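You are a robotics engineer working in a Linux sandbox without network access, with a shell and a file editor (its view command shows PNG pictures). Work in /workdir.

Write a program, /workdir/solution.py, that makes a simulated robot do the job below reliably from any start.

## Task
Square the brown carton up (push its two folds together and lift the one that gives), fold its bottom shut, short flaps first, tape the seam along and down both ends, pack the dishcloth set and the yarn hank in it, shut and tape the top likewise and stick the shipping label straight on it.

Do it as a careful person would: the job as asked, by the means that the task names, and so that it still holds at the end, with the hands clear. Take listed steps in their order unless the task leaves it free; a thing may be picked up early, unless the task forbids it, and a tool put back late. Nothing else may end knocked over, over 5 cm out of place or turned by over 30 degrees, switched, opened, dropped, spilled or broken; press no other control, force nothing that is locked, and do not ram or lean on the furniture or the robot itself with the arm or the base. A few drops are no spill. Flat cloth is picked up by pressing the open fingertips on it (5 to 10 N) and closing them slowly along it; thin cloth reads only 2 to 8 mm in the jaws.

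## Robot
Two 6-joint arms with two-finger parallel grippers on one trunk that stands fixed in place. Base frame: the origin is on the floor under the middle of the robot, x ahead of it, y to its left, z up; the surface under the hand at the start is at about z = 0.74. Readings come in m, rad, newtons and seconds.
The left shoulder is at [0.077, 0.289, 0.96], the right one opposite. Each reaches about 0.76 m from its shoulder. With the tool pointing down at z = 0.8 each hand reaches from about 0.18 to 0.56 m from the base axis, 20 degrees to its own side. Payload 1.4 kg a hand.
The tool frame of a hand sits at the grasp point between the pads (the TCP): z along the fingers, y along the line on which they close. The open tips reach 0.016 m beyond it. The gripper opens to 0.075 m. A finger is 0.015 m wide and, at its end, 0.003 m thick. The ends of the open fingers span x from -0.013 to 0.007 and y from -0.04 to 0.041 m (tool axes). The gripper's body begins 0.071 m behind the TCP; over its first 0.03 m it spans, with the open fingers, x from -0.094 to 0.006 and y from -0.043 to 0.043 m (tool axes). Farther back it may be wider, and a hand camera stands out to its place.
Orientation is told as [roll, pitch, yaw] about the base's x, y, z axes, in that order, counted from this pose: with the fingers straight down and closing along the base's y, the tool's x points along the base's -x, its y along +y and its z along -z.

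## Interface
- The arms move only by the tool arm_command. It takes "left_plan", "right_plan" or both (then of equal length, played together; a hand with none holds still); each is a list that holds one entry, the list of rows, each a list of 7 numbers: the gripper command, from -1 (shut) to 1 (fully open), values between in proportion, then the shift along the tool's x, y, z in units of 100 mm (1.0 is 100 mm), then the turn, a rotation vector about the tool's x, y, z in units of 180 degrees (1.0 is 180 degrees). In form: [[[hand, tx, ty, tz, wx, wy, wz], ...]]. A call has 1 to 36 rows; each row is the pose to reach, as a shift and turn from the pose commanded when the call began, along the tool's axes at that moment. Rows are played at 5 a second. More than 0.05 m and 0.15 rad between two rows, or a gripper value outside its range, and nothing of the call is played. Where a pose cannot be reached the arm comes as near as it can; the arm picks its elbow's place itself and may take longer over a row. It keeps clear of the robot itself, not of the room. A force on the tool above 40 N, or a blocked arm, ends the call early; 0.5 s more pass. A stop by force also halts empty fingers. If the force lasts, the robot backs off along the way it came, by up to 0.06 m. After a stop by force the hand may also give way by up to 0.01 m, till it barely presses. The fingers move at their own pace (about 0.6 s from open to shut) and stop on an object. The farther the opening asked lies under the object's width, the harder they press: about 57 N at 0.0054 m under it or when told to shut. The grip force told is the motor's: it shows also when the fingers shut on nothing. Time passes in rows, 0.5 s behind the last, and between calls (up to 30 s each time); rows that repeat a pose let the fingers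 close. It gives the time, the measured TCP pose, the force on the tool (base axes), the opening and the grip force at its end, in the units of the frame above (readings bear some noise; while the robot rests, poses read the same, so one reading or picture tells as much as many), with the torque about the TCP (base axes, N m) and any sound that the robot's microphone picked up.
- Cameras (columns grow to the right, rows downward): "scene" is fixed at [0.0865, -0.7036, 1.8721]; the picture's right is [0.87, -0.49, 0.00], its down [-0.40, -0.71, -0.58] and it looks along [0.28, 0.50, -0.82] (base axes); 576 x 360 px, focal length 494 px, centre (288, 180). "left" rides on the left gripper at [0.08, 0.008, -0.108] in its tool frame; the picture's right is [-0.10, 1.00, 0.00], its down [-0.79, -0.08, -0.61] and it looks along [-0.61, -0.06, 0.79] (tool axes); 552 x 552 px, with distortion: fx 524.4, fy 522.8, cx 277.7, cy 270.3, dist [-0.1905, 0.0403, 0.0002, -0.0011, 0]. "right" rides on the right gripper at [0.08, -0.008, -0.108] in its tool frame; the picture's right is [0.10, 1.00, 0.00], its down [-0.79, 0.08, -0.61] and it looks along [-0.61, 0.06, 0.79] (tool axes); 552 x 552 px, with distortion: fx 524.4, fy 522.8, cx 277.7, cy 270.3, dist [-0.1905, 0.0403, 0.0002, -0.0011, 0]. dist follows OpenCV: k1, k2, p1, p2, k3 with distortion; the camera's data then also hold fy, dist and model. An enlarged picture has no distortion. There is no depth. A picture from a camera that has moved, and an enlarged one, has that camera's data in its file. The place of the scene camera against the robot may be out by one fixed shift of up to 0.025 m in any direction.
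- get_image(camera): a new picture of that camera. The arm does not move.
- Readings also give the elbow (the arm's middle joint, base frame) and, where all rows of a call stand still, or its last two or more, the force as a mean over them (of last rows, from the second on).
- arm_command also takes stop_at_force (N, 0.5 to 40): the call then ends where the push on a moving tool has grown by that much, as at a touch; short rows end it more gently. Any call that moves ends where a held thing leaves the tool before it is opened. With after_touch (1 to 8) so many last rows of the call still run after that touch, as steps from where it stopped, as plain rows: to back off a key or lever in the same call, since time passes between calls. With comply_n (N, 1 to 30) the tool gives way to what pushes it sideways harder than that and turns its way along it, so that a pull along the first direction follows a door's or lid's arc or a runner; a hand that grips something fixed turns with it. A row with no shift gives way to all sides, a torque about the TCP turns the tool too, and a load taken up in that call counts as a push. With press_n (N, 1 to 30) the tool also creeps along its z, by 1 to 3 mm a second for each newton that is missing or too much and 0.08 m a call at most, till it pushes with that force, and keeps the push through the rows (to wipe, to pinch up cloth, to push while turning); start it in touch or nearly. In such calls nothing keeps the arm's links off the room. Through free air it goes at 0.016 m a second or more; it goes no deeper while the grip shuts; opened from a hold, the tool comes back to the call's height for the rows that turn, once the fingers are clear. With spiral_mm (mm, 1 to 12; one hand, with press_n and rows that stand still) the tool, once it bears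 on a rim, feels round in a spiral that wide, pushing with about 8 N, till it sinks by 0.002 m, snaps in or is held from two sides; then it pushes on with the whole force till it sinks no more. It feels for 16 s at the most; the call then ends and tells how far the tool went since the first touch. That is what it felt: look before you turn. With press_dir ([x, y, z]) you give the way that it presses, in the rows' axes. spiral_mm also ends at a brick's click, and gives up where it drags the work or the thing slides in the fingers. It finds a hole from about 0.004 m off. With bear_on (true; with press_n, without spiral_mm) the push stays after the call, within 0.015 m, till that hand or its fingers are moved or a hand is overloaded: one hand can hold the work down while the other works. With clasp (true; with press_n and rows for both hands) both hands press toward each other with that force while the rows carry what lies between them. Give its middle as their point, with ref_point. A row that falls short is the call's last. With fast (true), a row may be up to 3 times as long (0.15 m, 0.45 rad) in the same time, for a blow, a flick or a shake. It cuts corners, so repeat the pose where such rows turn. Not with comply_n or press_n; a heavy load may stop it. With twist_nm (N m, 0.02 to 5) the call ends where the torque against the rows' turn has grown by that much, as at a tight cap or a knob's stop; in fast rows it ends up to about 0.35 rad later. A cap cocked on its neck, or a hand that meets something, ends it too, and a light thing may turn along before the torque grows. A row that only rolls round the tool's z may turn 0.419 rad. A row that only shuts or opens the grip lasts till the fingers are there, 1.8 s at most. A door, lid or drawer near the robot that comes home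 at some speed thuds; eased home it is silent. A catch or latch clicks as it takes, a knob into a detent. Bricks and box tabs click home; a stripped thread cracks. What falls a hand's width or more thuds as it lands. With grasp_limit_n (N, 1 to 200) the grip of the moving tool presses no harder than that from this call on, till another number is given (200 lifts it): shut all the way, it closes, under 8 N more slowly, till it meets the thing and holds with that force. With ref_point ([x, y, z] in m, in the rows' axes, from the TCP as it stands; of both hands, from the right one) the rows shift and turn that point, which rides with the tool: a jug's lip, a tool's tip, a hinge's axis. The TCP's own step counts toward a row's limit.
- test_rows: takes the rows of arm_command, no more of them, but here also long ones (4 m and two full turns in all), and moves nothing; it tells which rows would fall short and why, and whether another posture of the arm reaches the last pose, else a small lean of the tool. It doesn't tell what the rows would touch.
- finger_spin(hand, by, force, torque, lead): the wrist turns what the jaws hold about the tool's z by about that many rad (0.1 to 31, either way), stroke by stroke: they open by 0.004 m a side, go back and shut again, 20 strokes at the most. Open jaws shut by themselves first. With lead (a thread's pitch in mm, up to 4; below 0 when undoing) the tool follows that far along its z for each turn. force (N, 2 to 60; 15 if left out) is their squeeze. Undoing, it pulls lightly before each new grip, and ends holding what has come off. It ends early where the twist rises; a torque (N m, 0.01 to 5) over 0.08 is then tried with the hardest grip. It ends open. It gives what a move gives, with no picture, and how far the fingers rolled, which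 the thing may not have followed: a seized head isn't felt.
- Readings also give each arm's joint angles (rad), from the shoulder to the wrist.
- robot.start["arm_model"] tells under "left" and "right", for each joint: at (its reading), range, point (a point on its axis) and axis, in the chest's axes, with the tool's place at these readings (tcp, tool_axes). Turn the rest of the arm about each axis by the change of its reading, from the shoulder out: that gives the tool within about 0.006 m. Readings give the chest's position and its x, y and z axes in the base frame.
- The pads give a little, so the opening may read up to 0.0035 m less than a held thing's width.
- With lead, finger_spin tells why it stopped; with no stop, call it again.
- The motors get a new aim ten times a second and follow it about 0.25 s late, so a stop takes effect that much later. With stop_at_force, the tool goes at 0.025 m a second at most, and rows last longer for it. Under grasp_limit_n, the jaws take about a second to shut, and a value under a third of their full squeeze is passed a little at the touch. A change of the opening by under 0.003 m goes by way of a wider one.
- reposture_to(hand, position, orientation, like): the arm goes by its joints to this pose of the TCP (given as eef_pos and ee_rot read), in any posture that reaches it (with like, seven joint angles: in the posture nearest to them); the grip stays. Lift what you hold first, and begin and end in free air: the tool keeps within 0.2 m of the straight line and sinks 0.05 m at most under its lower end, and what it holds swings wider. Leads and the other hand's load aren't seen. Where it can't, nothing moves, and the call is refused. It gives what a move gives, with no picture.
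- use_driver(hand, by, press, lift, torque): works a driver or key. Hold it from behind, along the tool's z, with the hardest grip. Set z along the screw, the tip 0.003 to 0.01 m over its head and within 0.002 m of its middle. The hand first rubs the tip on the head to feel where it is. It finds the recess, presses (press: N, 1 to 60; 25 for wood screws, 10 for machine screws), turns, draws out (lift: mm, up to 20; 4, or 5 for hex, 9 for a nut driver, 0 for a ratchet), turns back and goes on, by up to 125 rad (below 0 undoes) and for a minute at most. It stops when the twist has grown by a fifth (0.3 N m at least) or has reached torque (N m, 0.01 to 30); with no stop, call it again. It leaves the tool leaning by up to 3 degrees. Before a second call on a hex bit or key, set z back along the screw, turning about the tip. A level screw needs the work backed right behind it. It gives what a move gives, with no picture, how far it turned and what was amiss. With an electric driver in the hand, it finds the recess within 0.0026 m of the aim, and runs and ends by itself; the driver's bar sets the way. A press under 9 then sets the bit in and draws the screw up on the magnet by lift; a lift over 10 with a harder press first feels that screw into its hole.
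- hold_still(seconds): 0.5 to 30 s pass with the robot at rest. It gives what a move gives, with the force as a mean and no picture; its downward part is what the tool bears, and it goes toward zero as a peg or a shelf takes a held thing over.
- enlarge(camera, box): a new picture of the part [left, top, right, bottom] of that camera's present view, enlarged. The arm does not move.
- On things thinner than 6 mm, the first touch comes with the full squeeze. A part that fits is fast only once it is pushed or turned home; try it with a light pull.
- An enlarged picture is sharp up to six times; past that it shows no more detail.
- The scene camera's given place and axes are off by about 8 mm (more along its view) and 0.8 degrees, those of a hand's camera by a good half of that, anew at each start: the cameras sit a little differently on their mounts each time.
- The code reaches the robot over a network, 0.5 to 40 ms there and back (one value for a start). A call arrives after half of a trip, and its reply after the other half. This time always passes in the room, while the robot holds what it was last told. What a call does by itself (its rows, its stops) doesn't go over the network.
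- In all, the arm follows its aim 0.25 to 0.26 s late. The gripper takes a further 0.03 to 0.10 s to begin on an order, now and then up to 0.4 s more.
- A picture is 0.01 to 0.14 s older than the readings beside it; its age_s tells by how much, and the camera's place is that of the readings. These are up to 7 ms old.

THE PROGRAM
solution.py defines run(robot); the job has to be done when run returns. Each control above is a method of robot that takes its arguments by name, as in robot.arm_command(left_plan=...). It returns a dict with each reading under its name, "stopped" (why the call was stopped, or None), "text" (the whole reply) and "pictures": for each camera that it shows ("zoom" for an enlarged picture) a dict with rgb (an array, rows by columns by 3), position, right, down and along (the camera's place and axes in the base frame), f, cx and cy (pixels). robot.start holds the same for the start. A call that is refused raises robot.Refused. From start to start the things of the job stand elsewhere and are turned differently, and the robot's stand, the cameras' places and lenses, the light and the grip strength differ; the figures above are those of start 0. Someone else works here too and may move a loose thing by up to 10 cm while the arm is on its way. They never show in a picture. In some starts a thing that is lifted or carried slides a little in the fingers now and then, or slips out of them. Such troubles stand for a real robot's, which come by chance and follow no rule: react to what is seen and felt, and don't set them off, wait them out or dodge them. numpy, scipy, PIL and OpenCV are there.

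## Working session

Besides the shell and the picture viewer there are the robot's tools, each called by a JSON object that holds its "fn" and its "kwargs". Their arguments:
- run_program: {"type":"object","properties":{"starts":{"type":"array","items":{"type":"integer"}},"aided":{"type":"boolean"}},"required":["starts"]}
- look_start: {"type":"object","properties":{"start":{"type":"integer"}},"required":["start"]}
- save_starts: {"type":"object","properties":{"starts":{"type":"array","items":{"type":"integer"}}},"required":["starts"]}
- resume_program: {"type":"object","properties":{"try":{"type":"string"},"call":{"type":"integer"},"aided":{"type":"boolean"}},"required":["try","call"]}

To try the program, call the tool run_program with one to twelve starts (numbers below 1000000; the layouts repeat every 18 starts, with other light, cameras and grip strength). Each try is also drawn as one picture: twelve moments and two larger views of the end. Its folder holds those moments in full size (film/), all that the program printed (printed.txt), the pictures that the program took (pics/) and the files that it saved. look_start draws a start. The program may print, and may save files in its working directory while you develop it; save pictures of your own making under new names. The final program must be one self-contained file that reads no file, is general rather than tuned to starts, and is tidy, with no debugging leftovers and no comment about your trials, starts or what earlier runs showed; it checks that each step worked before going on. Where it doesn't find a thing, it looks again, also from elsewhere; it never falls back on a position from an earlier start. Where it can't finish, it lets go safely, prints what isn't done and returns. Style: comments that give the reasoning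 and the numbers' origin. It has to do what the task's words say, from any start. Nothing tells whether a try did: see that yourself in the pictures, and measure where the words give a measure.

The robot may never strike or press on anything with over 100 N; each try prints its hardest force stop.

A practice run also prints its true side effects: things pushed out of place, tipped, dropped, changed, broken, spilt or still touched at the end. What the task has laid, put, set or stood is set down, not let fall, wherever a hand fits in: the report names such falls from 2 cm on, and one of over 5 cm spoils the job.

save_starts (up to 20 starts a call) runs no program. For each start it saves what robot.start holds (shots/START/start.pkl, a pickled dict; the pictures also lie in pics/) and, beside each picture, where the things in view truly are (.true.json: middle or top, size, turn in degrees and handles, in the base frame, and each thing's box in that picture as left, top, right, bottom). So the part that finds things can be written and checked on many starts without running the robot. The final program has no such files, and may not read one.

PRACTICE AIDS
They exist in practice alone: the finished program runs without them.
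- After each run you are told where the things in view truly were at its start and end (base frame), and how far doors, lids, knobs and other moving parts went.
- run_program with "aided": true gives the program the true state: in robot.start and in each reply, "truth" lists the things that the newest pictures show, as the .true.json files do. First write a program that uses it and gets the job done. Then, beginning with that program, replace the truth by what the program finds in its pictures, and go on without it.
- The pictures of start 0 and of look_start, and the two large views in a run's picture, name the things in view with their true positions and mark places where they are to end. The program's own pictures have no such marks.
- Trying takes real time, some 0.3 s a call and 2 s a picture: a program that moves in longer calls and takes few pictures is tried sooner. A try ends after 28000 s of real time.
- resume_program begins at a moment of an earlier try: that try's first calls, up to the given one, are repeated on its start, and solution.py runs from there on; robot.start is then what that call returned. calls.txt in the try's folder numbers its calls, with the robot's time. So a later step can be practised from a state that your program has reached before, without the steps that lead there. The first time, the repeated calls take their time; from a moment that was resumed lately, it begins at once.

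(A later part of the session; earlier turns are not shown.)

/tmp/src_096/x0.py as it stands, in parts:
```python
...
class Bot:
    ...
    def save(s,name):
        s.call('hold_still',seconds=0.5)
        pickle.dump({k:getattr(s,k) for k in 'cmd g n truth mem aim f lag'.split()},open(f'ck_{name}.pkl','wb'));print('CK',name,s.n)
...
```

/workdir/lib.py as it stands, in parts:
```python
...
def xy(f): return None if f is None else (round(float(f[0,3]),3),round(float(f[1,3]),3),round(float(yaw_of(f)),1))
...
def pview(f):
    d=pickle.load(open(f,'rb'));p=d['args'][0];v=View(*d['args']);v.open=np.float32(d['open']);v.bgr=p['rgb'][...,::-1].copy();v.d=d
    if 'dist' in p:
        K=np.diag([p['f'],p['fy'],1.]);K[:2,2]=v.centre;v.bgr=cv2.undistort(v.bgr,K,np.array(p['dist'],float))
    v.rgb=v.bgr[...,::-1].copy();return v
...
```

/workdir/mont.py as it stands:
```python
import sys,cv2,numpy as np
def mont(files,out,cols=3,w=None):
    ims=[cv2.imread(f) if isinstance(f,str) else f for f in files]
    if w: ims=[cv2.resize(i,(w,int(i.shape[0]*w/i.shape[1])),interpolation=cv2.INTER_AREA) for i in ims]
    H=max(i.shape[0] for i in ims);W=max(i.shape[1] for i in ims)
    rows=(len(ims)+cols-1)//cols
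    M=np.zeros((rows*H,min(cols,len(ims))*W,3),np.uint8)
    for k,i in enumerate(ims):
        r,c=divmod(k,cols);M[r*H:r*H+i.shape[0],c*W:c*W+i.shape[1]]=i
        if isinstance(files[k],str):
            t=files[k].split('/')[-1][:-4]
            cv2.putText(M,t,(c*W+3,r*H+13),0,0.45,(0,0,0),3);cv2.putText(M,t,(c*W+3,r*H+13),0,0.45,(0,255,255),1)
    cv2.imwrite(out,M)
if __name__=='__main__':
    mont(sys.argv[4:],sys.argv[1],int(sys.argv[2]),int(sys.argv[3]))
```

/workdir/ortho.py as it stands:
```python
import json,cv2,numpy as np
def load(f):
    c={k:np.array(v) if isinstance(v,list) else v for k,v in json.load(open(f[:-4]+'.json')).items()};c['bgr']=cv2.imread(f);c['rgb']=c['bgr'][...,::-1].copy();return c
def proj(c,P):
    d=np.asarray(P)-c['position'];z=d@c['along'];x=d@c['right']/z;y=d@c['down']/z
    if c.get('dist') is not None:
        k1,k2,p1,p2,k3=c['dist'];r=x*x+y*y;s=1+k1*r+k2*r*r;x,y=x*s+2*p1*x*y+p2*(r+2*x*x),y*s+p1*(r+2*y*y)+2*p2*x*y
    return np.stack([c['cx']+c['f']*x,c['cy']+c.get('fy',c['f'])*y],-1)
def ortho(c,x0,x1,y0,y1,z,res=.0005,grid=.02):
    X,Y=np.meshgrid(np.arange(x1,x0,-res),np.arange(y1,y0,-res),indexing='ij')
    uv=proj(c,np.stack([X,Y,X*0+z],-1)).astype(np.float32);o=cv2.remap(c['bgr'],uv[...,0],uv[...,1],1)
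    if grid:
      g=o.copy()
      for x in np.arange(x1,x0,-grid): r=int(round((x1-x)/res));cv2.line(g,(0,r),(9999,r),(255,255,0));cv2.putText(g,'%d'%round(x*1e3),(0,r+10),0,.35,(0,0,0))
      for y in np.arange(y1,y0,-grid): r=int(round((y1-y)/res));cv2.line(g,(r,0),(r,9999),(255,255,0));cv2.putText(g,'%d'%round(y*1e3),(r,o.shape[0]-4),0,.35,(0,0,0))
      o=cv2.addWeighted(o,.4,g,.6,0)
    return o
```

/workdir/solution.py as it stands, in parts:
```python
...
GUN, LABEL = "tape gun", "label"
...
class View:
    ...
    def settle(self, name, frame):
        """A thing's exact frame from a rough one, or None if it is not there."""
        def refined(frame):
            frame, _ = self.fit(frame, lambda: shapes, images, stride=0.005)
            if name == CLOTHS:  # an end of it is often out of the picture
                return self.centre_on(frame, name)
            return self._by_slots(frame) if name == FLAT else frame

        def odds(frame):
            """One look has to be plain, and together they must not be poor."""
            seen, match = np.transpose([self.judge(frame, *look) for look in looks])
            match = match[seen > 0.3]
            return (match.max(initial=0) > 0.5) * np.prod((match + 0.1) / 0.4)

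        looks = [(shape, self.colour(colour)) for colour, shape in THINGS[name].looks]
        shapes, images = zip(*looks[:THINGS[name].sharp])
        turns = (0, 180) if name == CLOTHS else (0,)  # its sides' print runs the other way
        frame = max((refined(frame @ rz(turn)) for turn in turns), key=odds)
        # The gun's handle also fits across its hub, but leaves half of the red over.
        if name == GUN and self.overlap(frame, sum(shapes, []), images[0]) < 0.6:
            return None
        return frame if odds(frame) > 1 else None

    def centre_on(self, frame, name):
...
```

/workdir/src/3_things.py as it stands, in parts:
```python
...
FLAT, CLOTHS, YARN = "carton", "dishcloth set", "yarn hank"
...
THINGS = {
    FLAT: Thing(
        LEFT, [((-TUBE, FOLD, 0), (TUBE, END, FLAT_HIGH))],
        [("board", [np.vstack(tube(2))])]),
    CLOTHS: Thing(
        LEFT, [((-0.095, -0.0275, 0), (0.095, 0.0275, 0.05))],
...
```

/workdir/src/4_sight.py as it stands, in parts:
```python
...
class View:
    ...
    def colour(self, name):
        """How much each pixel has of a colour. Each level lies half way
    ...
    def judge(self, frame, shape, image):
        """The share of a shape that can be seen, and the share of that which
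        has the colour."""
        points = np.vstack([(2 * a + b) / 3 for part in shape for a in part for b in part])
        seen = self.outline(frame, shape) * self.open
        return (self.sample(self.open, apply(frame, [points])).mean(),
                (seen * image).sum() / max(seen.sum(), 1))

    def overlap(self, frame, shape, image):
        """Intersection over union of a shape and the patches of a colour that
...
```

```bash
cd /workdir && cat > /tmp/g5.py <<'E'
import sys;sys.path.insert(0,'/workdir')
from lib import *
from multiprocessing import Pool
cv2.setNumThreads(1)
S=THINGS[YARN].looks[0][1]
def one(f):
    v=pview(f)
    if not len(v.d['frames']) or v.d['frames'][0] is None: return
    F=v.d['frames'][0];img=v.colour('purple')
    return f,'dist' in v.d['args'][0],round(float(v.overlap(F,S,img)),2),np.round(v.judge(F,S,img),2)
fs=sorted(glob.glob('runs/0[789]*/dbg_*find_yarn.pkl'))
RR=[r for r in Pool(2).map(one,fs) if r]
for h in (True,False):
    R=[r for r in RR if r[1]==h];print(h,len(R),np.percentile([r[2] for r in R],[0,1,5,50],axis=0))
    for r in sorted(R,key=lambda r:r[2])[:14 if h else 4]: print(r)
print([r for r in RR if '098_start134/dbg_276' in r[0]])
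E
time python3 /tmp/g5.py; rm -f v/a.png; python3 mont.py v/a.png 3 400 runs/098_start134/dbg_276_find_yarn.jpg runs/098_start134/dbg_274_find_yarn.jpg runs/097_start134/dbg_357_find_yarn.jpg
```

```text
True 286 [0.5  0.54 0.64 0.72]
('runs/070_start43/dbg_117_find_yarn.pkl', True, 0.5, array([0.51, 0.6 ], dtype=float32))
('runs/097_start134/dbg_384_find_yarn.pkl', True, 0.53, array([0.52, 0.58], dtype=float32))
('runs/097_start134/dbg_355_find_yarn.pkl', True, 0.54, array([0.67, 0.56], dtype=float32))
('runs/098_start134/dbg_290_find_yarn.pkl', True, 0.54, array([0.52, 0.6 ], dtype=float32))
('runs/088_start103/dbg_109_find_yarn.pkl', True, 0.56, array([0.57, 0.56], dtype=float32))
('runs/097_start134/dbg_323_find_yarn.pkl', True, 0.56, array([0.73, 0.58], dtype=float32))
('runs/097_start134/dbg_345_find_yarn.pkl', True, 0.56, array([0.52, 0.61], dtype=float32))
('runs/097_start134/dbg_357_find_yarn.pkl', True, 0.57, array([0.74, 0.6 ], dtype=float32))
('runs/098_start134/dbg_276_find_yarn.pkl', True, 0.59, array([0.71, 0.61], dtype=float32))
('runs/073_start45/dbg_390_find_yarn.pkl', True, 0.61, array([0.64, 0.63], dtype=float32))
('runs/086_start13/dbg_116_find_yarn.pkl', True, 0.63, array([0.7 , 0.66], dtype=float32))
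('runs/070_start43/dbg_126_find_yarn.pkl', True, 0.64, array([0.69, 0.65], dtype=float32))
('runs/073_start45/dbg_392_find_yarn.pkl', True, 0.64, array([0.74, 0.65], dtype=float32))
('runs/074_start61/dbg_116_find_yarn.pkl', True, 0.64, array([0.72, 0.65], dtype=float32))
False 212 [0.62  0.62  0.63  0.705]
('runs/073_start60/dbg_093_find_yarn.pkl', False, 0.62, array([1.  , 0.59], dtype=float32))
('runs/075_start69/dbg_096_find_yarn.pkl', False, 0.62, array([1.  , 0.59], dtype=float32))
('runs/093_start130/dbg_095_find_yarn.pkl', False, 0.62, array([1.  , 0.62], dtype=float32))
('runs/095_start130/dbg_095_find_yarn.pkl', False, 0.62, array([1.  , 0.62], dtype=float32))
[('runs/098_start134/dbg_276_find_yarn.pkl', True, 0.59, array([0.71, 0.61], dtype=float32))]
real	0m8.865s
user	0m14.944s
sys	0m1.534s
```

View /workdir/v/a.png

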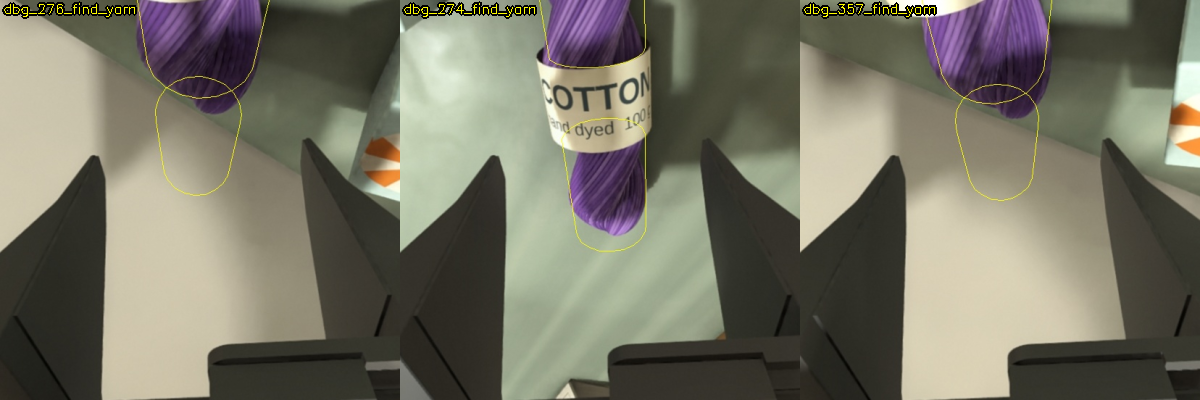

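```bash
cd /workdir && cat > /tmp/g5.py <<'E'
import sys;sys.path.insert(0,'/workdir')
from lib import *
from multiprocessing import Pool
cv2.setNumThreads(1)
S=THINGS[YARN].looks[0][1]
def one(f):
    v=pview(f)
    if not len(v.d['frames']) or v.d['frames'][0] is None: return
    F=v.d['frames'][0];img=v.colour('purple')
    return f[5:-14],'dist' in v.d['args'][0],round(float(min([m for s,m in (v.judge(F,[h],img) for h in S) if s>.3],default=1)),2)
fs=sorted(glob.glob('runs/0[789]*/dbg_*find_yarn.pkl'))
RR=[r for r in Pool(2).map(one,fs) if r]
for r in sorted(RR,key=lambda r:r[2])[:12]: print(r)
E
python3 /tmp/g5.py
```

```text
('098_start134/dbg_296', True, 0.01)
('097_start134/dbg_355', True, 0.16)
('097_start134/dbg_357', True, 0.19)
('098_start134/dbg_276', True, 0.19)
('097_start134/dbg_323', True, 0.22)
('098_start134/dbg_322', True, 0.22)
('098_start134/dbg_260', True, 0.23)
('097_start134/dbg_333', True, 0.28)
('073_start60/dbg_093', False, 0.29)
('076_start77/dbg_107', True, 0.31)
('070_start41/dbg_103', True, 0.32)
('070_start49/dbg_333', True, 0.32)
```

```bash
cd /workdir && cat > /tmp/e.py <<'E'
import sys; sys.path.insert(0,'/workdir'); from ed import *
sub(4,'''        # The gun's handle also fits across its hub, but leaves half of the red over.
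        if name == GUN and self.overlap(frame, sum(shapes, []), images[0]) < 0.6:
            return None
        return frame if odds(frame) > 1 else None
''','''        return frame if odds(frame) > 1 and not mistaken(frame) else None
''')
sub(4,'''        looks = [(shape, self.colour(colour)) for colour, shape in THINGS[name].looks]
''','''        def mistaken(frame):
            """The gun's hub can be taken for its handle, which leaves half of the
            red over, and one half of the yarn for the other, which leaves one bare."""
            if name == GUN:
                return self.overlap(frame, sum(shapes, []), images[0]) < 0.6
            halves = (self.judge(frame, [half], images[0]) for half in shapes[0])
            return name == YARN and any(seen > 0.3 and match < 0.25 for seen, match in halves)

        looks = [(shape, self.colour(colour)) for colour, shape in THINGS[name].looks]
''')
E
python3 /tmp/e.py; python3 build.py final; cp solution.py /tmp/solution_099.py; rm -rf /tmp/src_099; cp -r src /tmp/src_099; cat > /tmp/g6.py <<'E'
import sys;sys.path.insert(0,'/workdir')
from lib import *
for f in ('runs/098_start134/dbg_276_find_yarn.pkl','runs/098_start134/dbg_274_find_yarn.pkl',*glob.glob('runs/095_start133/dbg*find_*.pkl')):
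    v=pview(f);F=v.d['frames'][0] if len(v.d['frames']) else None;print(f[-22:],xy(F),xy(v.settle(*v.d['extra'])))
E
python3 /tmp/g6.py | head -30
rm -f v/a.png; python3 - <<'E'
from PIL import Image
S=[135,136,137,138,139,140,142,143,144,145,146]
W=Image.new('RGB',(4*480,3*300))
for i,s in enumerate(S):
    import glob
    f=sorted(glob.glob(f'/workdir/runs/096_start{s}/film/*.png'))[-1]
    im=Image.open(f);w,h=im.size
    W.paste(im.crop((w*.2,h*.3,w*.8,h*.9)).resize((480,300),Image.LANCZOS),(i%4*480,i//4*300))
W.save('/workdir/v/a.png')
E
```

```text
UNKNOWN start __init__ 312
UNKNOWN lastindex _play 499
UNKNOWN start __init__ 1092
UNKNOWN start __init__ 1096
/dbg_276_find_yarn.pkl (0.477, 0.504, 111.8) None
/dbg_274_find_yarn.pkl (0.519, 0.427, 118.7) (0.519, 0.427, 118.7)
/dbg_092_find_dish.pkl (0.335, 0.307, -82.9) (0.335, 0.307, -82.9)
/dbg_518_find_labe.pkl (0.552, -0.345, 16.6) (0.552, -0.345, 16.6)
/dbg_188_find_yarn.pkl (0.516, 0.541, 130.3) (0.516, 0.541, 130.3)
/dbg_359_find_dish.pkl (0.338, 0.426, 89.8) (0.338, 0.426, 89.8)
/dbg_494_find_tape.pkl (0.389, -0.256, -91.1) (0.388, -0.256, -90.2)
/dbg_003_find_cart.pkl (0.453, 0.067, -8.1) (0.453, 0.067, -8.1)
/dbg_098_find_tape.pkl (0.389, -0.259, -89.9) (0.389, -0.257, -88.8)
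/dbg_265_find_tape.pkl (0.394, -0.259, -90.4) (0.395, -0.256, -91.4)
/dbg_093_find_dish.pkl (0.333, 0.306, -82.1) (0.333, 0.306, -82.1)
/dbg_094_find_yarn.pkl (0.545, 0.299, 57.6) (0.545, 0.299, 57.6)
/dbg_091_find_cart.pkl (0.45, 0.049, -8.3) (0.45, 0.049, -8.3)
/dbg_095_find_yarn.pkl (0.546, 0.298, 56.9) (0.546, 0.298, 56.9)
/dbg_109_find_dish.pkl (0.332, 0.309, -81.7) (0.332, 0.309, -81.7)
/dbg_189_find_yarn.pkl (0.516, 0.542, 127.7) (0.516, 0.542, 127.7)
/dbg_379_find_yarn.pkl (0.524, 0.547, 127.3) (0.524, 0.547, 127.3)
/dbg_464_find_tape.pkl (0.393, -0.259, -91.1) (0.393, -0.255, -91.1)
/dbg_097_find_tape.pkl (0.389, -0.256, -90.5) (0.39, -0.256, -89.0)
/dbg_131_find_cart.pkl (0.45, 0.049, -8.2) (0.45, 0.049, -8.2)
/dbg_390_find_yarn.pkl (0.456, 0.486, 120.5) (0.456, 0.486, 120.5)
/dbg_099_find_labe.pkl (0.551, -0.342, 17.1) (0.551, -0.342, 17.1)
/dbg_173_find_yarn.pkl (0.457, 0.521, -61.0) (0.457, 0.521, -61.0)
/dbg_140_find_cart.pkl (0.453, 0.099, -0.1) (0.453, 0.099, -0.1)
/dbg_121_find_yarn.pkl (0.547, 0.3, 56.4) (0.547, 0.3, 56.4)
/dbg_295_find_tape.pkl (0.391, -0.256, -90.2) (0.391, -0.256, -90.1)
/dbg_100_find_labe.pkl (0.551, -0.343, 16.3) (0.551, -0.343, 16.3)
```

View /workdir/v/a.png

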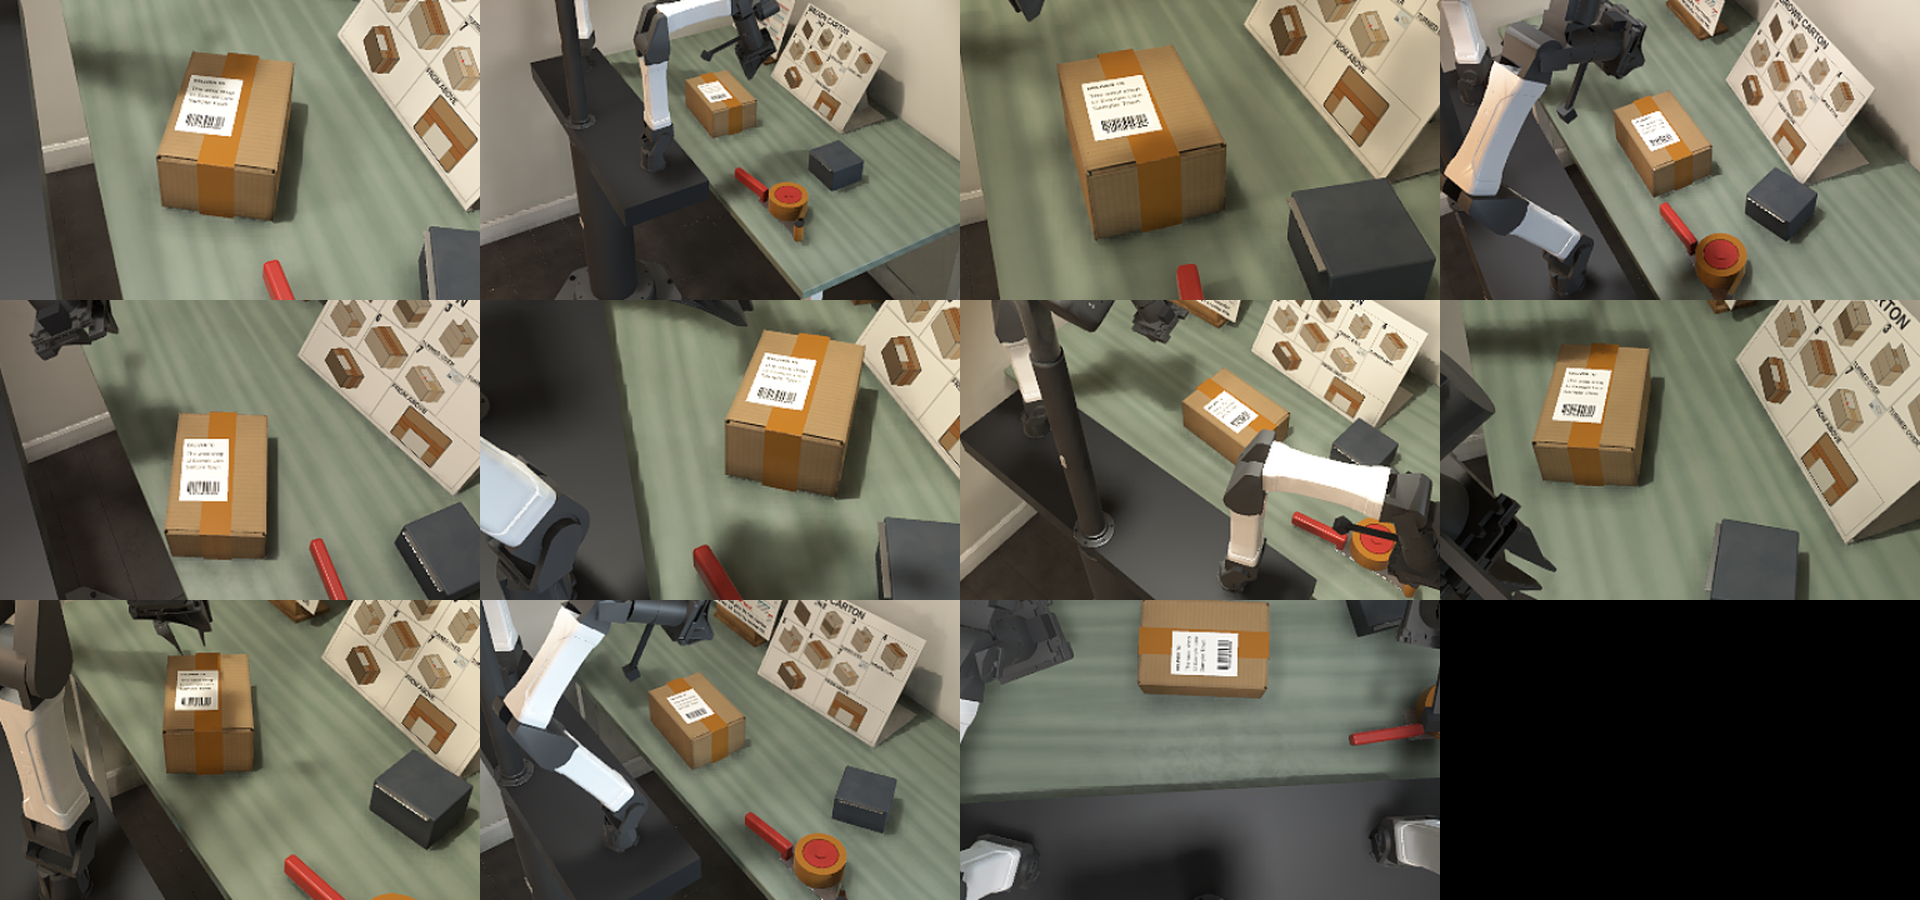

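{"fn": "run_program", "kwargs": {"starts": [141,147,148,149,150,151,152,153,154,155,156,157]}}

```text
start 141: the program ran to its end; ended at 1166 s after 492 calls; force stops 0; side effects: none; picture: runs/099_start141/film.png
truly, at the start (base frame, m): brown carton middle [0.454, 0.128, 0.742], turned -72.0 degrees; dishcloth set middle [0.473, 0.404, 0.765], turned 110.0 degrees; brown carton inside top [0.412, 0.114, 0.818], turned -72.0 degrees; yarn hank middle [0.633, 0.409, 0.766], turned -98.0 degrees; shipping label middle [0.706, -0.264, 0.815], turned -108.0 degrees; brown carton back bottom flap middle [0.417, -0.042, 0.751], turned to 0.0 degrees (shut 90.0, open 0.0); brown carton front bottom flap middle [0.37, 0.1, 0.742], turned to 0.0 degrees (shut 90.0, open 0.0); brown carton left bottom flap middle [0.363, 0.135, 0.748], turned to 0.0 degrees (shut 90.0, open 0.0); brown carton right bottom flap middle [0.432, -0.074, 0.744], turned to -0.0 degrees (shut 90.0, open 0.0); brown carton back wall middle [0.501, -0.014, 0.751], turned to 178.0 degrees (shut 90.0, open 0.0); brown carton left wall middle [0.443, 0.161, 0.748], turned to 2.0 degrees (shut 90.0, open 0.0); brown carton right wall middle [0.512, -0.048, 0.744], turned to 2.0 degrees (shut 90.0, open 0.0); brown carton left top flap middle [0.524, 0.188, 0.748], turned to 0.0 degrees (shut 90.0, open 0.0); brown carton back top flap middle [0.586, 0.014, 0.751], turned to 0.0 degrees (shut 90.0, open 0.0); brown carton front top flap middle [0.539, 0.156, 0.742], turned to 0.0 degrees (shut 90.0, open 0.0)
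truly, at the end (base frame, m): brown carton middle [0.49, 0.006, 0.792], turned -115.0 degrees; dishcloth set middle [0.378, 0.046, 0.772], turned 67.0 degrees; shipping label middle [0.398, 0.057, 0.845], turned -23.0 degrees; brown carton back top flap middle [0.385, 0.054, 0.843], turned to 90.1 degrees (shut 90.0, open 0.0); brown carton left top flap middle [0.451, 0.105, 0.839], turned to 89.8 degrees (shut 90.0, open 0.0); brown carton front top flap middle [0.455, 0.022, 0.843], turned to 90.1 degrees (shut 90.0, open 0.0); brown carton back wall middle [0.35, 0.07, 0.792], turned to 90.3 degrees (shut 90.0, open 0.0); brown carton right top flap middle [0.389, -0.029, 0.839], turned to 89.8 degrees (shut 90.0, open 0.0); brown carton left wall middle [0.467, 0.14, 0.792], turned to 89.7 degrees (shut 90.0, open 0.0); brown carton right wall middle [0.373, -0.063, 0.792], turned to 89.7 degrees (shut 90.0, open 0.0)
truly, parts that move: brown carton back bottom flap turns from 90 (shut) to 0 (open) degrees: 0 at the start, 0 to 90.3 on the way, 90 at the end; brown carton front bottom flap turns from 90 (shut) to 0 (open) degrees: 0 at the start, 0 to 90.3 on the way, 90 at the end; brown carton left bottom flap turns from 90 (shut) to 0 (open) degrees: 0 at the start, 0 to 113.7 on the way, 89.7 at the end; brown carton right bottom flap turns from 90 (shut) to 0 (open) degrees: -0 at the start, -0 to 109.6 on the way, 89.7 at the end; brown carton back wall turns from 90 (shut) to 0 (open) degrees: 178 at the start, 45 to 178 on the way, 90.3 at the end; brown carton left wall turns from 90 (shut) to 0 (open) degrees: 2 at the start, 2 to 135 on the way, 89.7 at the end; brown carton right wall turns from 90 (shut) to 0 (open) degrees: 2 at the start, 2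 to 135 on the way, 89.7 at the end; brown carton left top flap turns from 90 (shut) to 0 (open) degrees: 0 at the start, 0 to 114.1 on the way, 89.8 at the end
The carton is packed, taped and labelled.

start 147: the program ran to its end; ended at 1145 s after 494 calls; force stops 0; side effects: none; picture: runs/099_start147/film.png
truly, at the start (base frame, m): brown carton middle [0.244, -0.016, 0.742], turned -86.0 degrees; dishcloth set middle [0.229, 0.252, 0.765], turned -49.0 degrees; brown carton inside top [0.2, -0.019, 0.818], turned -86.0 degrees; yarn hank middle [0.458, 0.224, 0.766], turned -104.0 degrees; shipping label middle [0.435, -0.453, 0.815], turned -80.0 degrees; brown carton left top flap middle [0.327, 0.024, 0.748], turned to 0.0 degrees (shut 90.0, open 0.0); label feeder middle [0.46, -0.448, 0.777], turned -80.0 degrees; brown carton left wall middle [0.242, 0.019, 0.748], turned to 2.0 degrees (shut 90.0, open 0.0); brown carton right top flap middle [0.341, -0.195, 0.744], turned to -0.0 degrees (shut 90.0, open 0.0); brown carton front top flap middle [0.333, -0.011, 0.742], turned to 0.0 degrees (shut 90.0, open 0.0); brown carton back top flap middle [0.342, -0.16, 0.751], turned to 0.0 degrees (shut 90.0, open 0.0); brown carton left bottom flap middle [0.157, 0.014, 0.748], turned to 0.0 degrees (shut 90.0, open 0.0); red tape gun middle [0.275, -0.448, 0.769], turned -79.0 degrees; brown carton back wall middle [0.254, -0.166, 0.751], turned to 178.0 degrees (shut 90.0, open 0.0); brown carton back bottom flap middle [0.165, -0.171, 0.751], turned to 0.0 degrees (shut 90.0, open 0.0); carton leaflet middle [0.698, -0.094, 0.873], turned -89.0 degrees
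truly, at the end (base frame, m): brown carton middle [0.502, -0.022, 0.792], turned -92.0 degrees; shipping label middle [0.405, -0.014, 0.845], turned -4.0 degrees; brown carton left top flap middle [0.428, 0.054, 0.839], turned to 89.9 degrees (shut 90.0, open 0.0); brown carton back top flap middle [0.387, -0.018, 0.843], turned to 90.2 degrees (shut 90.0, open 0.0); brown carton left wall middle [0.43, 0.093, 0.792], turned to 89.9 degrees (shut 90.0, open 0.0); brown carton front top flap middle [0.464, -0.021, 0.843], turned to 90.1 degrees (shut 90.0, open 0.0); brown carton right top flap middle [0.422, -0.093, 0.839], turned to 89.9 degrees (shut 90.0, open 0.0); brown carton back wall middle [0.348, -0.016, 0.792], turned to 90.1 degrees (shut 90.0, open 0.0); brown carton right wall middle [0.42, -0.131, 0.792], turned to 89.9 degrees (shut 90.0, open 0.0); label feeder middle [0.46, -0.448, 0.777], turned -80.0 degrees; red tape gun middle [0.287, -0.45, 0.769], turned -79.0 degrees
truly, parts that move: brown carton left top flap turns from 90 (shut) to 0 (open) degrees: 0 at the start, 0 to 117 on the way, 89.9 at the end; brown carton left wall turns from 90 (shut) to 0 (open) degrees: 2 at the start, 2 to 135 on the way, 89.9 at the end; brown carton right top flap turns from 90 (shut) to 0 (open) degrees: -0 at the start, -0 to 110.5 on the way, 89.9 at the end; brown carton front top flap turns from 90 (shut) to 0 (open) degrees: 0 at the start, -2.7 to 90.3 on the way, 90.1 at the end; brown carton back top flap turns from 90 (shut) to 0 (open) degrees: 0 at the start, -2.5 to 90.3 on the way, 90.2 at the end; brown carton left bottom flap turns from 90 (shut) to 0 (open) degrees: 0 at the start, 0 to 116.8 on the way, 89.7 at the end; brown carton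 back wall turns from 90 (shut) to 0 (open) degrees: 178 at the start, 45 to 178 on the way, 90.1 at the end; brown carton back bottom flap turns from 90 (shut) to 0 (open) degrees: 0 at the start, 0 to 90.3 on the way, 90 at the end
The carton is packed, taped and labelled.

start 148: the program ran to its end; ended at 1063 s after 472 calls; force stops 0; side effects: none; picture: runs/099_start148/film.png
truly, at the start (base frame, m): brown carton middle [0.463, 0.165, 0.742], turned -90.0 degrees; dishcloth set middle [0.412, 0.483, 0.765], turned -130.0 degrees; brown carton inside top [0.418, 0.165, 0.818], turned -90.0 degrees; yarn hank middle [0.565, 0.487, 0.766], turned -111.0 degrees; shipping label middle [0.588, -0.26, 0.815], turned -90.0 degrees; brown carton back bottom flap middle [0.374, 0.015, 0.751], turned to 0.0 degrees (shut 90.0, open 0.0); brown carton back wall middle [0.463, 0.015, 0.751], turned to 178.0 degrees (shut 90.0, open 0.0); brown carton left bottom flap middle [0.378, 0.2, 0.748], turned to 0.0 degrees (shut 90.0, open 0.0); brown carton front bottom flap middle [0.374, 0.165, 0.742], turned to 0.0 degrees (shut 90.0, open 0.0); brown carton left wall middle [0.463, 0.2, 0.748], turned to 2.0 degrees (shut 90.0, open 0.0); brown carton back top flap middle [0.552, 0.015, 0.751], turned to 0.0 degrees (shut 90.0, open 0.0); red tape gun middle [0.397, -0.284, 0.769], turned -80.0 degrees; brown carton front top flap middle [0.552, 0.165, 0.742], turned to 0.0 degrees (shut 90.0, open 0.0); brown carton left top flap middle [0.548, 0.2, 0.748], turned to 0.0 degrees (shut 90.0, open 0.0)
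truly, at the end (base frame, m): brown carton middle [0.508, 0.017, 0.792], turned -90.0 degrees; dishcloth set middle [0.393, 0.008, 0.772], turned 89.0 degrees; shipping label middle [0.407, 0.012, 0.845], turned 1.0 degrees; brown carton right top flap middle [0.432, -0.057, 0.839], turned to 89.8 degrees (shut 90.0, open 0.0); brown carton right wall middle [0.432, -0.095, 0.792], turned to 89.9 degrees (shut 90.0, open 0.0); brown carton back top flap middle [0.392, 0.016, 0.843], turned to 90.1 degrees (shut 90.0, open 0.0); brown carton front top flap middle [0.47, 0.017, 0.843], turned to 90.0 degrees (shut 90.0, open 0.0); brown carton back wall middle [0.354, 0.016, 0.792], turned to 90.1 degrees (shut 90.0, open 0.0); brown carton left top flap middle [0.431, 0.09, 0.839], turned to 89.8 degrees (shut 90.0, open 0.0); red tape gun middle [0.397, -0.289, 0.769], turned -80.0 degrees; brown carton left wall middle [0.43, 0.128, 0.792], turned to 89.9 degrees (shut 90.0, open 0.0); label feeder middle [0.614, -0.26, 0.777], turned -90.0 degrees
truly, parts that move: brown carton back bottom flap turns from 90 (shut) to 0 (open) degrees: 0 at the start, -0.3 to 90.3 on the way, 90 at the end; brown carton back wall turns from 90 (shut) to 0 (open) degrees: 178 at the start, 45 to 178 on the way, 90.1 at the end; brown carton left bottom flap turns from 90 (shut) to 0 (open) degrees: 0 at the start, 0 to 117.7 on the way, 89.7 at the end; brown carton front bottom flap turns from 90 (shut) to 0 (open) degrees: 0 at the start, 0 to 90.3 on the way, 90 at the end; brown carton left wall turns from 90 (shut) to 0 (open) degrees: 2 at the start, 2 to 135 on the way, 89.9 at the end; brown carton back top flap turns from 90 (shut) to 0 (open) degrees: 0 at the start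, -1.8 to 90.3 on the way, 90.1 at the end; brown carton front top flap turns from 90 (shut) to 0 (open) degrees: 0 at the start, -3.4 to 90.1 on the way, 90 at the end; brown carton left top flap turns from 90 (shut) to 0 (open) degrees: 0 at the start, -1 to 118 on the way, 89.8 at the end
The carton is packed, taped and labelled.

start 149: the program ran to its end; ended at 1094 s after 458 calls; force stops 0; side effects: none; picture: runs/099_start149/film.png
truly, at the start (base frame, m): brown carton middle [0.413, 0.165, 0.742], turned -90.0 degrees; dishcloth set middle [0.332, 0.506, 0.765], turned -108.0 degrees; brown carton inside top [0.368, 0.165, 0.818], turned -90.0 degrees; yarn hank middle [0.62, 0.214, 0.766], turned 124.0 degrees; brown carton back bottom flap middle [0.324, 0.015, 0.751], turned to 0.0 degrees (shut 90.0, open 0.0); brown carton back wall middle [0.413, 0.015, 0.751], turned to 178.0 degrees (shut 90.0, open 0.0); brown carton front bottom flap middle [0.324, 0.165, 0.742], turned to 0.0 degrees (shut 90.0, open 0.0); brown carton left bottom flap middle [0.328, 0.2, 0.748], turned to 0.0 degrees (shut 90.0, open 0.0); brown carton left wall middle [0.413, 0.2, 0.748], turned to 2.0 degrees (shut 90.0, open 0.0); brown carton back top flap middle [0.502, 0.015, 0.751], turned to 0.0 degrees (shut 90.0, open 0.0); brown carton left top flap middle [0.498, 0.2, 0.748], turned to 0.0 degrees (shut 90.0, open 0.0); brown carton front top flap middle [0.502, 0.165, 0.742], turned to 0.0 degrees (shut 90.0, open 0.0); red tape gun middle [0.347, -0.284, 0.769], turned -80.0 degrees; label feeder middle [0.564, -0.26, 0.777], turned -90.0 degrees
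truly, at the end (base frame, m): brown carton middle [0.5, -0.014, 0.792], turned -93.0 degrees; dishcloth set middle [0.382, -0.016, 0.772], turned 86.0 degrees; shipping label middle [0.396, -0.017, 0.845], turned -3.0 degrees; brown carton right top flap middle [0.419, -0.084, 0.839], turned to 89.9 degrees (shut 90.0, open 0.0); brown carton right wall middle [0.417, -0.122, 0.792], turned to 89.9 degrees (shut 90.0, open 0.0); brown carton back top flap middle [0.384, -0.009, 0.843], turned to 90.2 degrees (shut 90.0, open 0.0); brown carton front top flap middle [0.462, -0.012, 0.843], turned to 90.1 degrees (shut 90.0, open 0.0); brown carton back wall middle [0.346, -0.007, 0.792], turned to 90.1 degrees (shut 90.0, open 0.0); brown carton left top flap middle [0.427, 0.063, 0.839], turned to 89.9 degrees (shut 90.0, open 0.0); red tape gun middle [0.343, -0.287, 0.769], turned -80.0 degrees; label feeder middle [0.564, -0.26, 0.777], turned -90.0 degrees; brown carton left wall middle [0.429, 0.101, 0.792], turned to 89.9 degrees (shut 90.0, open 0.0)
truly, parts that move: brown carton back bottom flap turns from 90 (shut) to 0 (open) degrees: 0 at the start, 0 to 90.2 on the way, 90 at the end; brown carton back wall turns from 90 (shut) to 0 (open) degrees: 178 at the start, 45 to 178 on the way, 90.1 at the end; brown carton front bottom flap turns from 90 (shut) to 0 (open) degrees: 0 at the start, 0 to 90.3 on the way, 90 at the end; brown carton left bottom flap turns from 90 (shut) to 0 (open) degrees: 0 at the start, 0 to 117.6 on the way, 89.7 at the end; brown carton left wall turns from 90 (shut) to 0 (open) degrees: 2 at the start, 2 to 135 on the way, 89.9 at the end; brown carton back top flap turns from 90 (shut) to 0 (open) degrees: 0 at the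 start, -0.7 to 90.3 on the way, 90.2 at the end; brown carton left top flap turns from 90 (shut) to 0 (open) degrees: 0 at the start, 0 to 118.3 on the way, 89.9 at the end; brown carton front top flap turns from 90 (shut) to 0 (open) degrees: 0 at the start, -3.3 to 90.3 on the way, 90.1 at the end
The carton is packed, taped and labelled.

start 150: the program ran to its end; ended at 1091 s after 473 calls; force stops 0; side effects: none; picture: runs/099_start150/film.png
truly, at the start (base frame, m): brown carton middle [0.408, 0.019, 0.742], turned -84.0 degrees; dishcloth set middle [0.344, 0.26, 0.765], turned -115.0 degrees; brown carton inside top [0.364, 0.014, 0.818], turned -84.0 degrees; yarn hank middle [0.472, 0.362, 0.766], turned -97.0 degrees; shipping label middle [0.444, -0.37, 0.815], turned -82.0 degrees; brown carton back bottom flap middle [0.336, -0.139, 0.751], turned to 0.0 degrees (shut 90.0, open 0.0); brown carton right bottom flap middle [0.344, -0.174, 0.744], turned to -0.0 degrees (shut 90.0, open 0.0); brown carton back wall middle [0.424, -0.13, 0.751], turned to 178.0 degrees (shut 90.0, open 0.0); brown carton front bottom flap middle [0.32, 0.01, 0.742], turned to 0.0 degrees (shut 90.0, open 0.0); brown carton right wall middle [0.428, -0.165, 0.744], turned to 2.0 degrees (shut 90.0, open 0.0); brown carton left bottom flap middle [0.32, 0.045, 0.748], turned to 0.0 degrees (shut 90.0, open 0.0); brown carton left wall middle [0.405, 0.054, 0.748], turned to 2.0 degrees (shut 90.0, open 0.0); brown carton back top flap middle [0.513, -0.121, 0.751], turned to 0.0 degrees (shut 90.0, open 0.0); brown carton right top flap middle [0.512, -0.156, 0.744], turned to -0.0 degrees (shut 90.0, open 0.0); brown carton front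 top flap middle [0.497, 0.028, 0.742], turned to 0.0 degrees (shut 90.0, open 0.0); brown carton left top flap middle [0.489, 0.063, 0.748], turned to 0.0 degrees (shut 90.0, open 0.0)
truly, at the end (base frame, m): brown carton middle [0.492, -0.02, 0.792], turned -93.0 degrees; shipping label middle [0.394, -0.018, 0.845], turned -4.0 degrees; brown carton left top flap middle [0.419, 0.058, 0.839], turned to 89.8 degrees (shut 90.0, open 0.0); brown carton back top flap middle [0.376, -0.013, 0.843], turned to 90.1 degrees (shut 90.0, open 0.0); brown carton front top flap middle [0.453, -0.018, 0.843], turned to 90.0 degrees (shut 90.0, open 0.0); brown carton left wall middle [0.421, 0.096, 0.792], turned to 90.0 degrees (shut 90.0, open 0.0); brown carton back wall middle [0.338, -0.011, 0.792], turned to 90.0 degrees (shut 90.0, open 0.0); brown carton right top flap middle [0.411, -0.089, 0.839], turned to 89.8 degrees (shut 90.0, open 0.0); brown carton right wall middle [0.408, -0.127, 0.792], turned to 90.0 degrees (shut 90.0, open 0.0); label feeder middle [0.47, -0.367, 0.777], turned -82.0 degrees; carton leaflet middle [0.757, 0.001, 0.873], turned -94.0 degrees; red tape gun middle [0.286, -0.412, 0.769], turned -79.0 degrees
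truly, parts that move: brown carton back bottom flap turns from 90 (shut) to 0 (open) degrees: 0 at the start, 0 to 90.3 on the way, 90 at the end; brown carton right bottom flap turns from 90 (shut) to 0 (open) degrees: -0 at the start, -0 to 110.6 on the way, 89.7 at the end; brown carton back wall turns from 90 (shut) to 0 (open) degrees: 178 at the start, 45 to 178 on the way, 90 at the end; brown carton front bottom flap turns from 90 (shut) to 0 (open) degrees: 0 at the start, 0 to 90.3 on the way, 90 at the end; brown carton right wall turns from 90 (shut) to 0 (open) degrees: 2 at the start, 2 to 135 on the way, 90 at the end; brown carton left bottom flap turns from 90 (shut) to 0 (open) degrees: 0 at the start, 0 to 117 on the way, 89.7 at the end; brown carton left wall turns from 90 (shut) to 0 (open) degrees: 2 at the start, 2 to 135 on the way, 90 at the end; brown carton back top flap turns from 90 (shut) to 0 (open) degrees: 0 at the start, -1.7 to 90.3 on the way, 90.1 at the end
The carton is packed, taped and labelled.

start 151: the program ran to its end; ended at 1111 s after 488 calls; force stops 0; side effects: none; picture: runs/099_start151/film.png
truly, at the start (base frame, m): brown carton middle [0.452, 0.047, 0.742], turned -98.0 degrees; dishcloth set middle [0.335, 0.306, 0.765], turned 99.0 degrees; brown carton inside top [0.408, 0.053, 0.819], turned -98.0 degrees; yarn hank middle [0.547, 0.298, 0.766], turned -123.0 degrees; shipping label middle [0.554, -0.344, 0.815], turned -73.0 degrees; brown carton left bottom flap middle [0.373, 0.094, 0.749], turned to 0.0 degrees (shut 90.0, open 0.0); brown carton back bottom flap middle [0.343, -0.088, 0.751], turned to 0.0 degrees (shut 90.0, open 0.0); brown carton right bottom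 flap middle [0.342, -0.124, 0.744], turned to -0.0 degrees (shut 90.0, open 0.0); brown carton front bottom flap middle [0.364, 0.06, 0.742], turned to 0.0 degrees (shut 90.0, open 0.0); brown carton left wall middle [0.457, 0.082, 0.749], turned to 2.0 degrees (shut 90.0, open 0.0); brown carton back wall middle [0.431, -0.101, 0.751], turned to 178.0 degrees (shut 90.0, open 0.0); brown carton left top flap middle [0.541, 0.07, 0.749], turned to 0.0 degrees (shut 90.0, open 0.0); brown carton back top flap middle [0.519, -0.114, 0.751], turned to 0.0 degrees (shut 90.0, open 0.0); brown carton right top flap middle [0.51, -0.148, 0.744], turned to -0.0 degrees (shut 90.0, open 0.0); brown carton front top flap middle [0.54, 0.035, 0.742], turned to 0.0 degrees (shut 90.0, open 0.0); red tape gun middle [0.41, -0.351, 0.769], turned -89.0 degrees
truly, at the end (base frame, m): brown carton middle [0.502, -0.02, 0.792], turned -92.0 degrees; shipping label middle [0.402, -0.022, 0.845], turned -3.0 degrees; brown carton left top flap middle [0.427, 0.056, 0.839], turned to 89.9 degrees (shut 90.0, open 0.0); brown carton back top flap middle [0.386, -0.016, 0.843], turned to 90.2 degrees (shut 90.0, open 0.0); brown carton left wall middle [0.428, 0.094, 0.792], turned to 89.8 degrees (shut 90.0, open 0.0); brown carton front top flap middle [0.463, -0.019, 0.843], turned to 90.2 degrees (shut 90.0, open 0.0); brown carton back wall middle [0.348, -0.015, 0.792], turned to 90.2 degrees (shut 90.0, open 0.0); brown carton right top flap middle [0.422, -0.091, 0.839], turned to 89.9 degrees (shut 90.0, open 0.0); red tape gun middle [0.412, -0.358, 0.769], turned -92.0 degrees; brown carton right wall middle [0.421, -0.129, 0.792], turned to 89.8 degrees (shut 90.0, open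 0.0)
truly, parts that move: brown carton left bottom flap turns from 90 (shut) to 0 (open) degrees: 0 at the start, 0 to 116.4 on the way, 89.7 at the end; brown carton back bottom flap turns from 90 (shut) to 0 (open) degrees: 0 at the start, 0 to 90.3 on the way, 90 at the end; brown carton right bottom flap turns from 90 (shut) to 0 (open) degrees: -0 at the start, -0 to 111 on the way, 89.7 at the end; brown carton front bottom flap turns from 90 (shut) to 0 (open) degrees: 0 at the start, -0.3 to 90.3 on the way, 90 at the end; brown carton left wall turns from 90 (shut) to 0 (open) degrees: 2 at the start, 2 to 135 on the way, 89.8 at the end; brown carton back wall turns from 90 (shut) to 0 (open) degrees: 178 at the start, 45 to 178 on the way, 90.2 at the end; brown carton left top flap turns from 90 (shut) to 0 (open) degrees: 0 at the start, 0 to 117 on the way, 89.9 at the end; brown carton back top flap turns from 90 (shut) to 0 (open) degrees: 0 at the start, -4.2 to 90.3 on the way, 90.2 at the end
Setback: stopped in row 5 (left hand): the held thing left the tool; the commanded pose is now the measured one
The carton is packed, taped and labelled.

start 152: the program ran to its end; ended at 1185 s after 502 calls; force stops 0; side effects: none; picture: runs/099_start152/film.png
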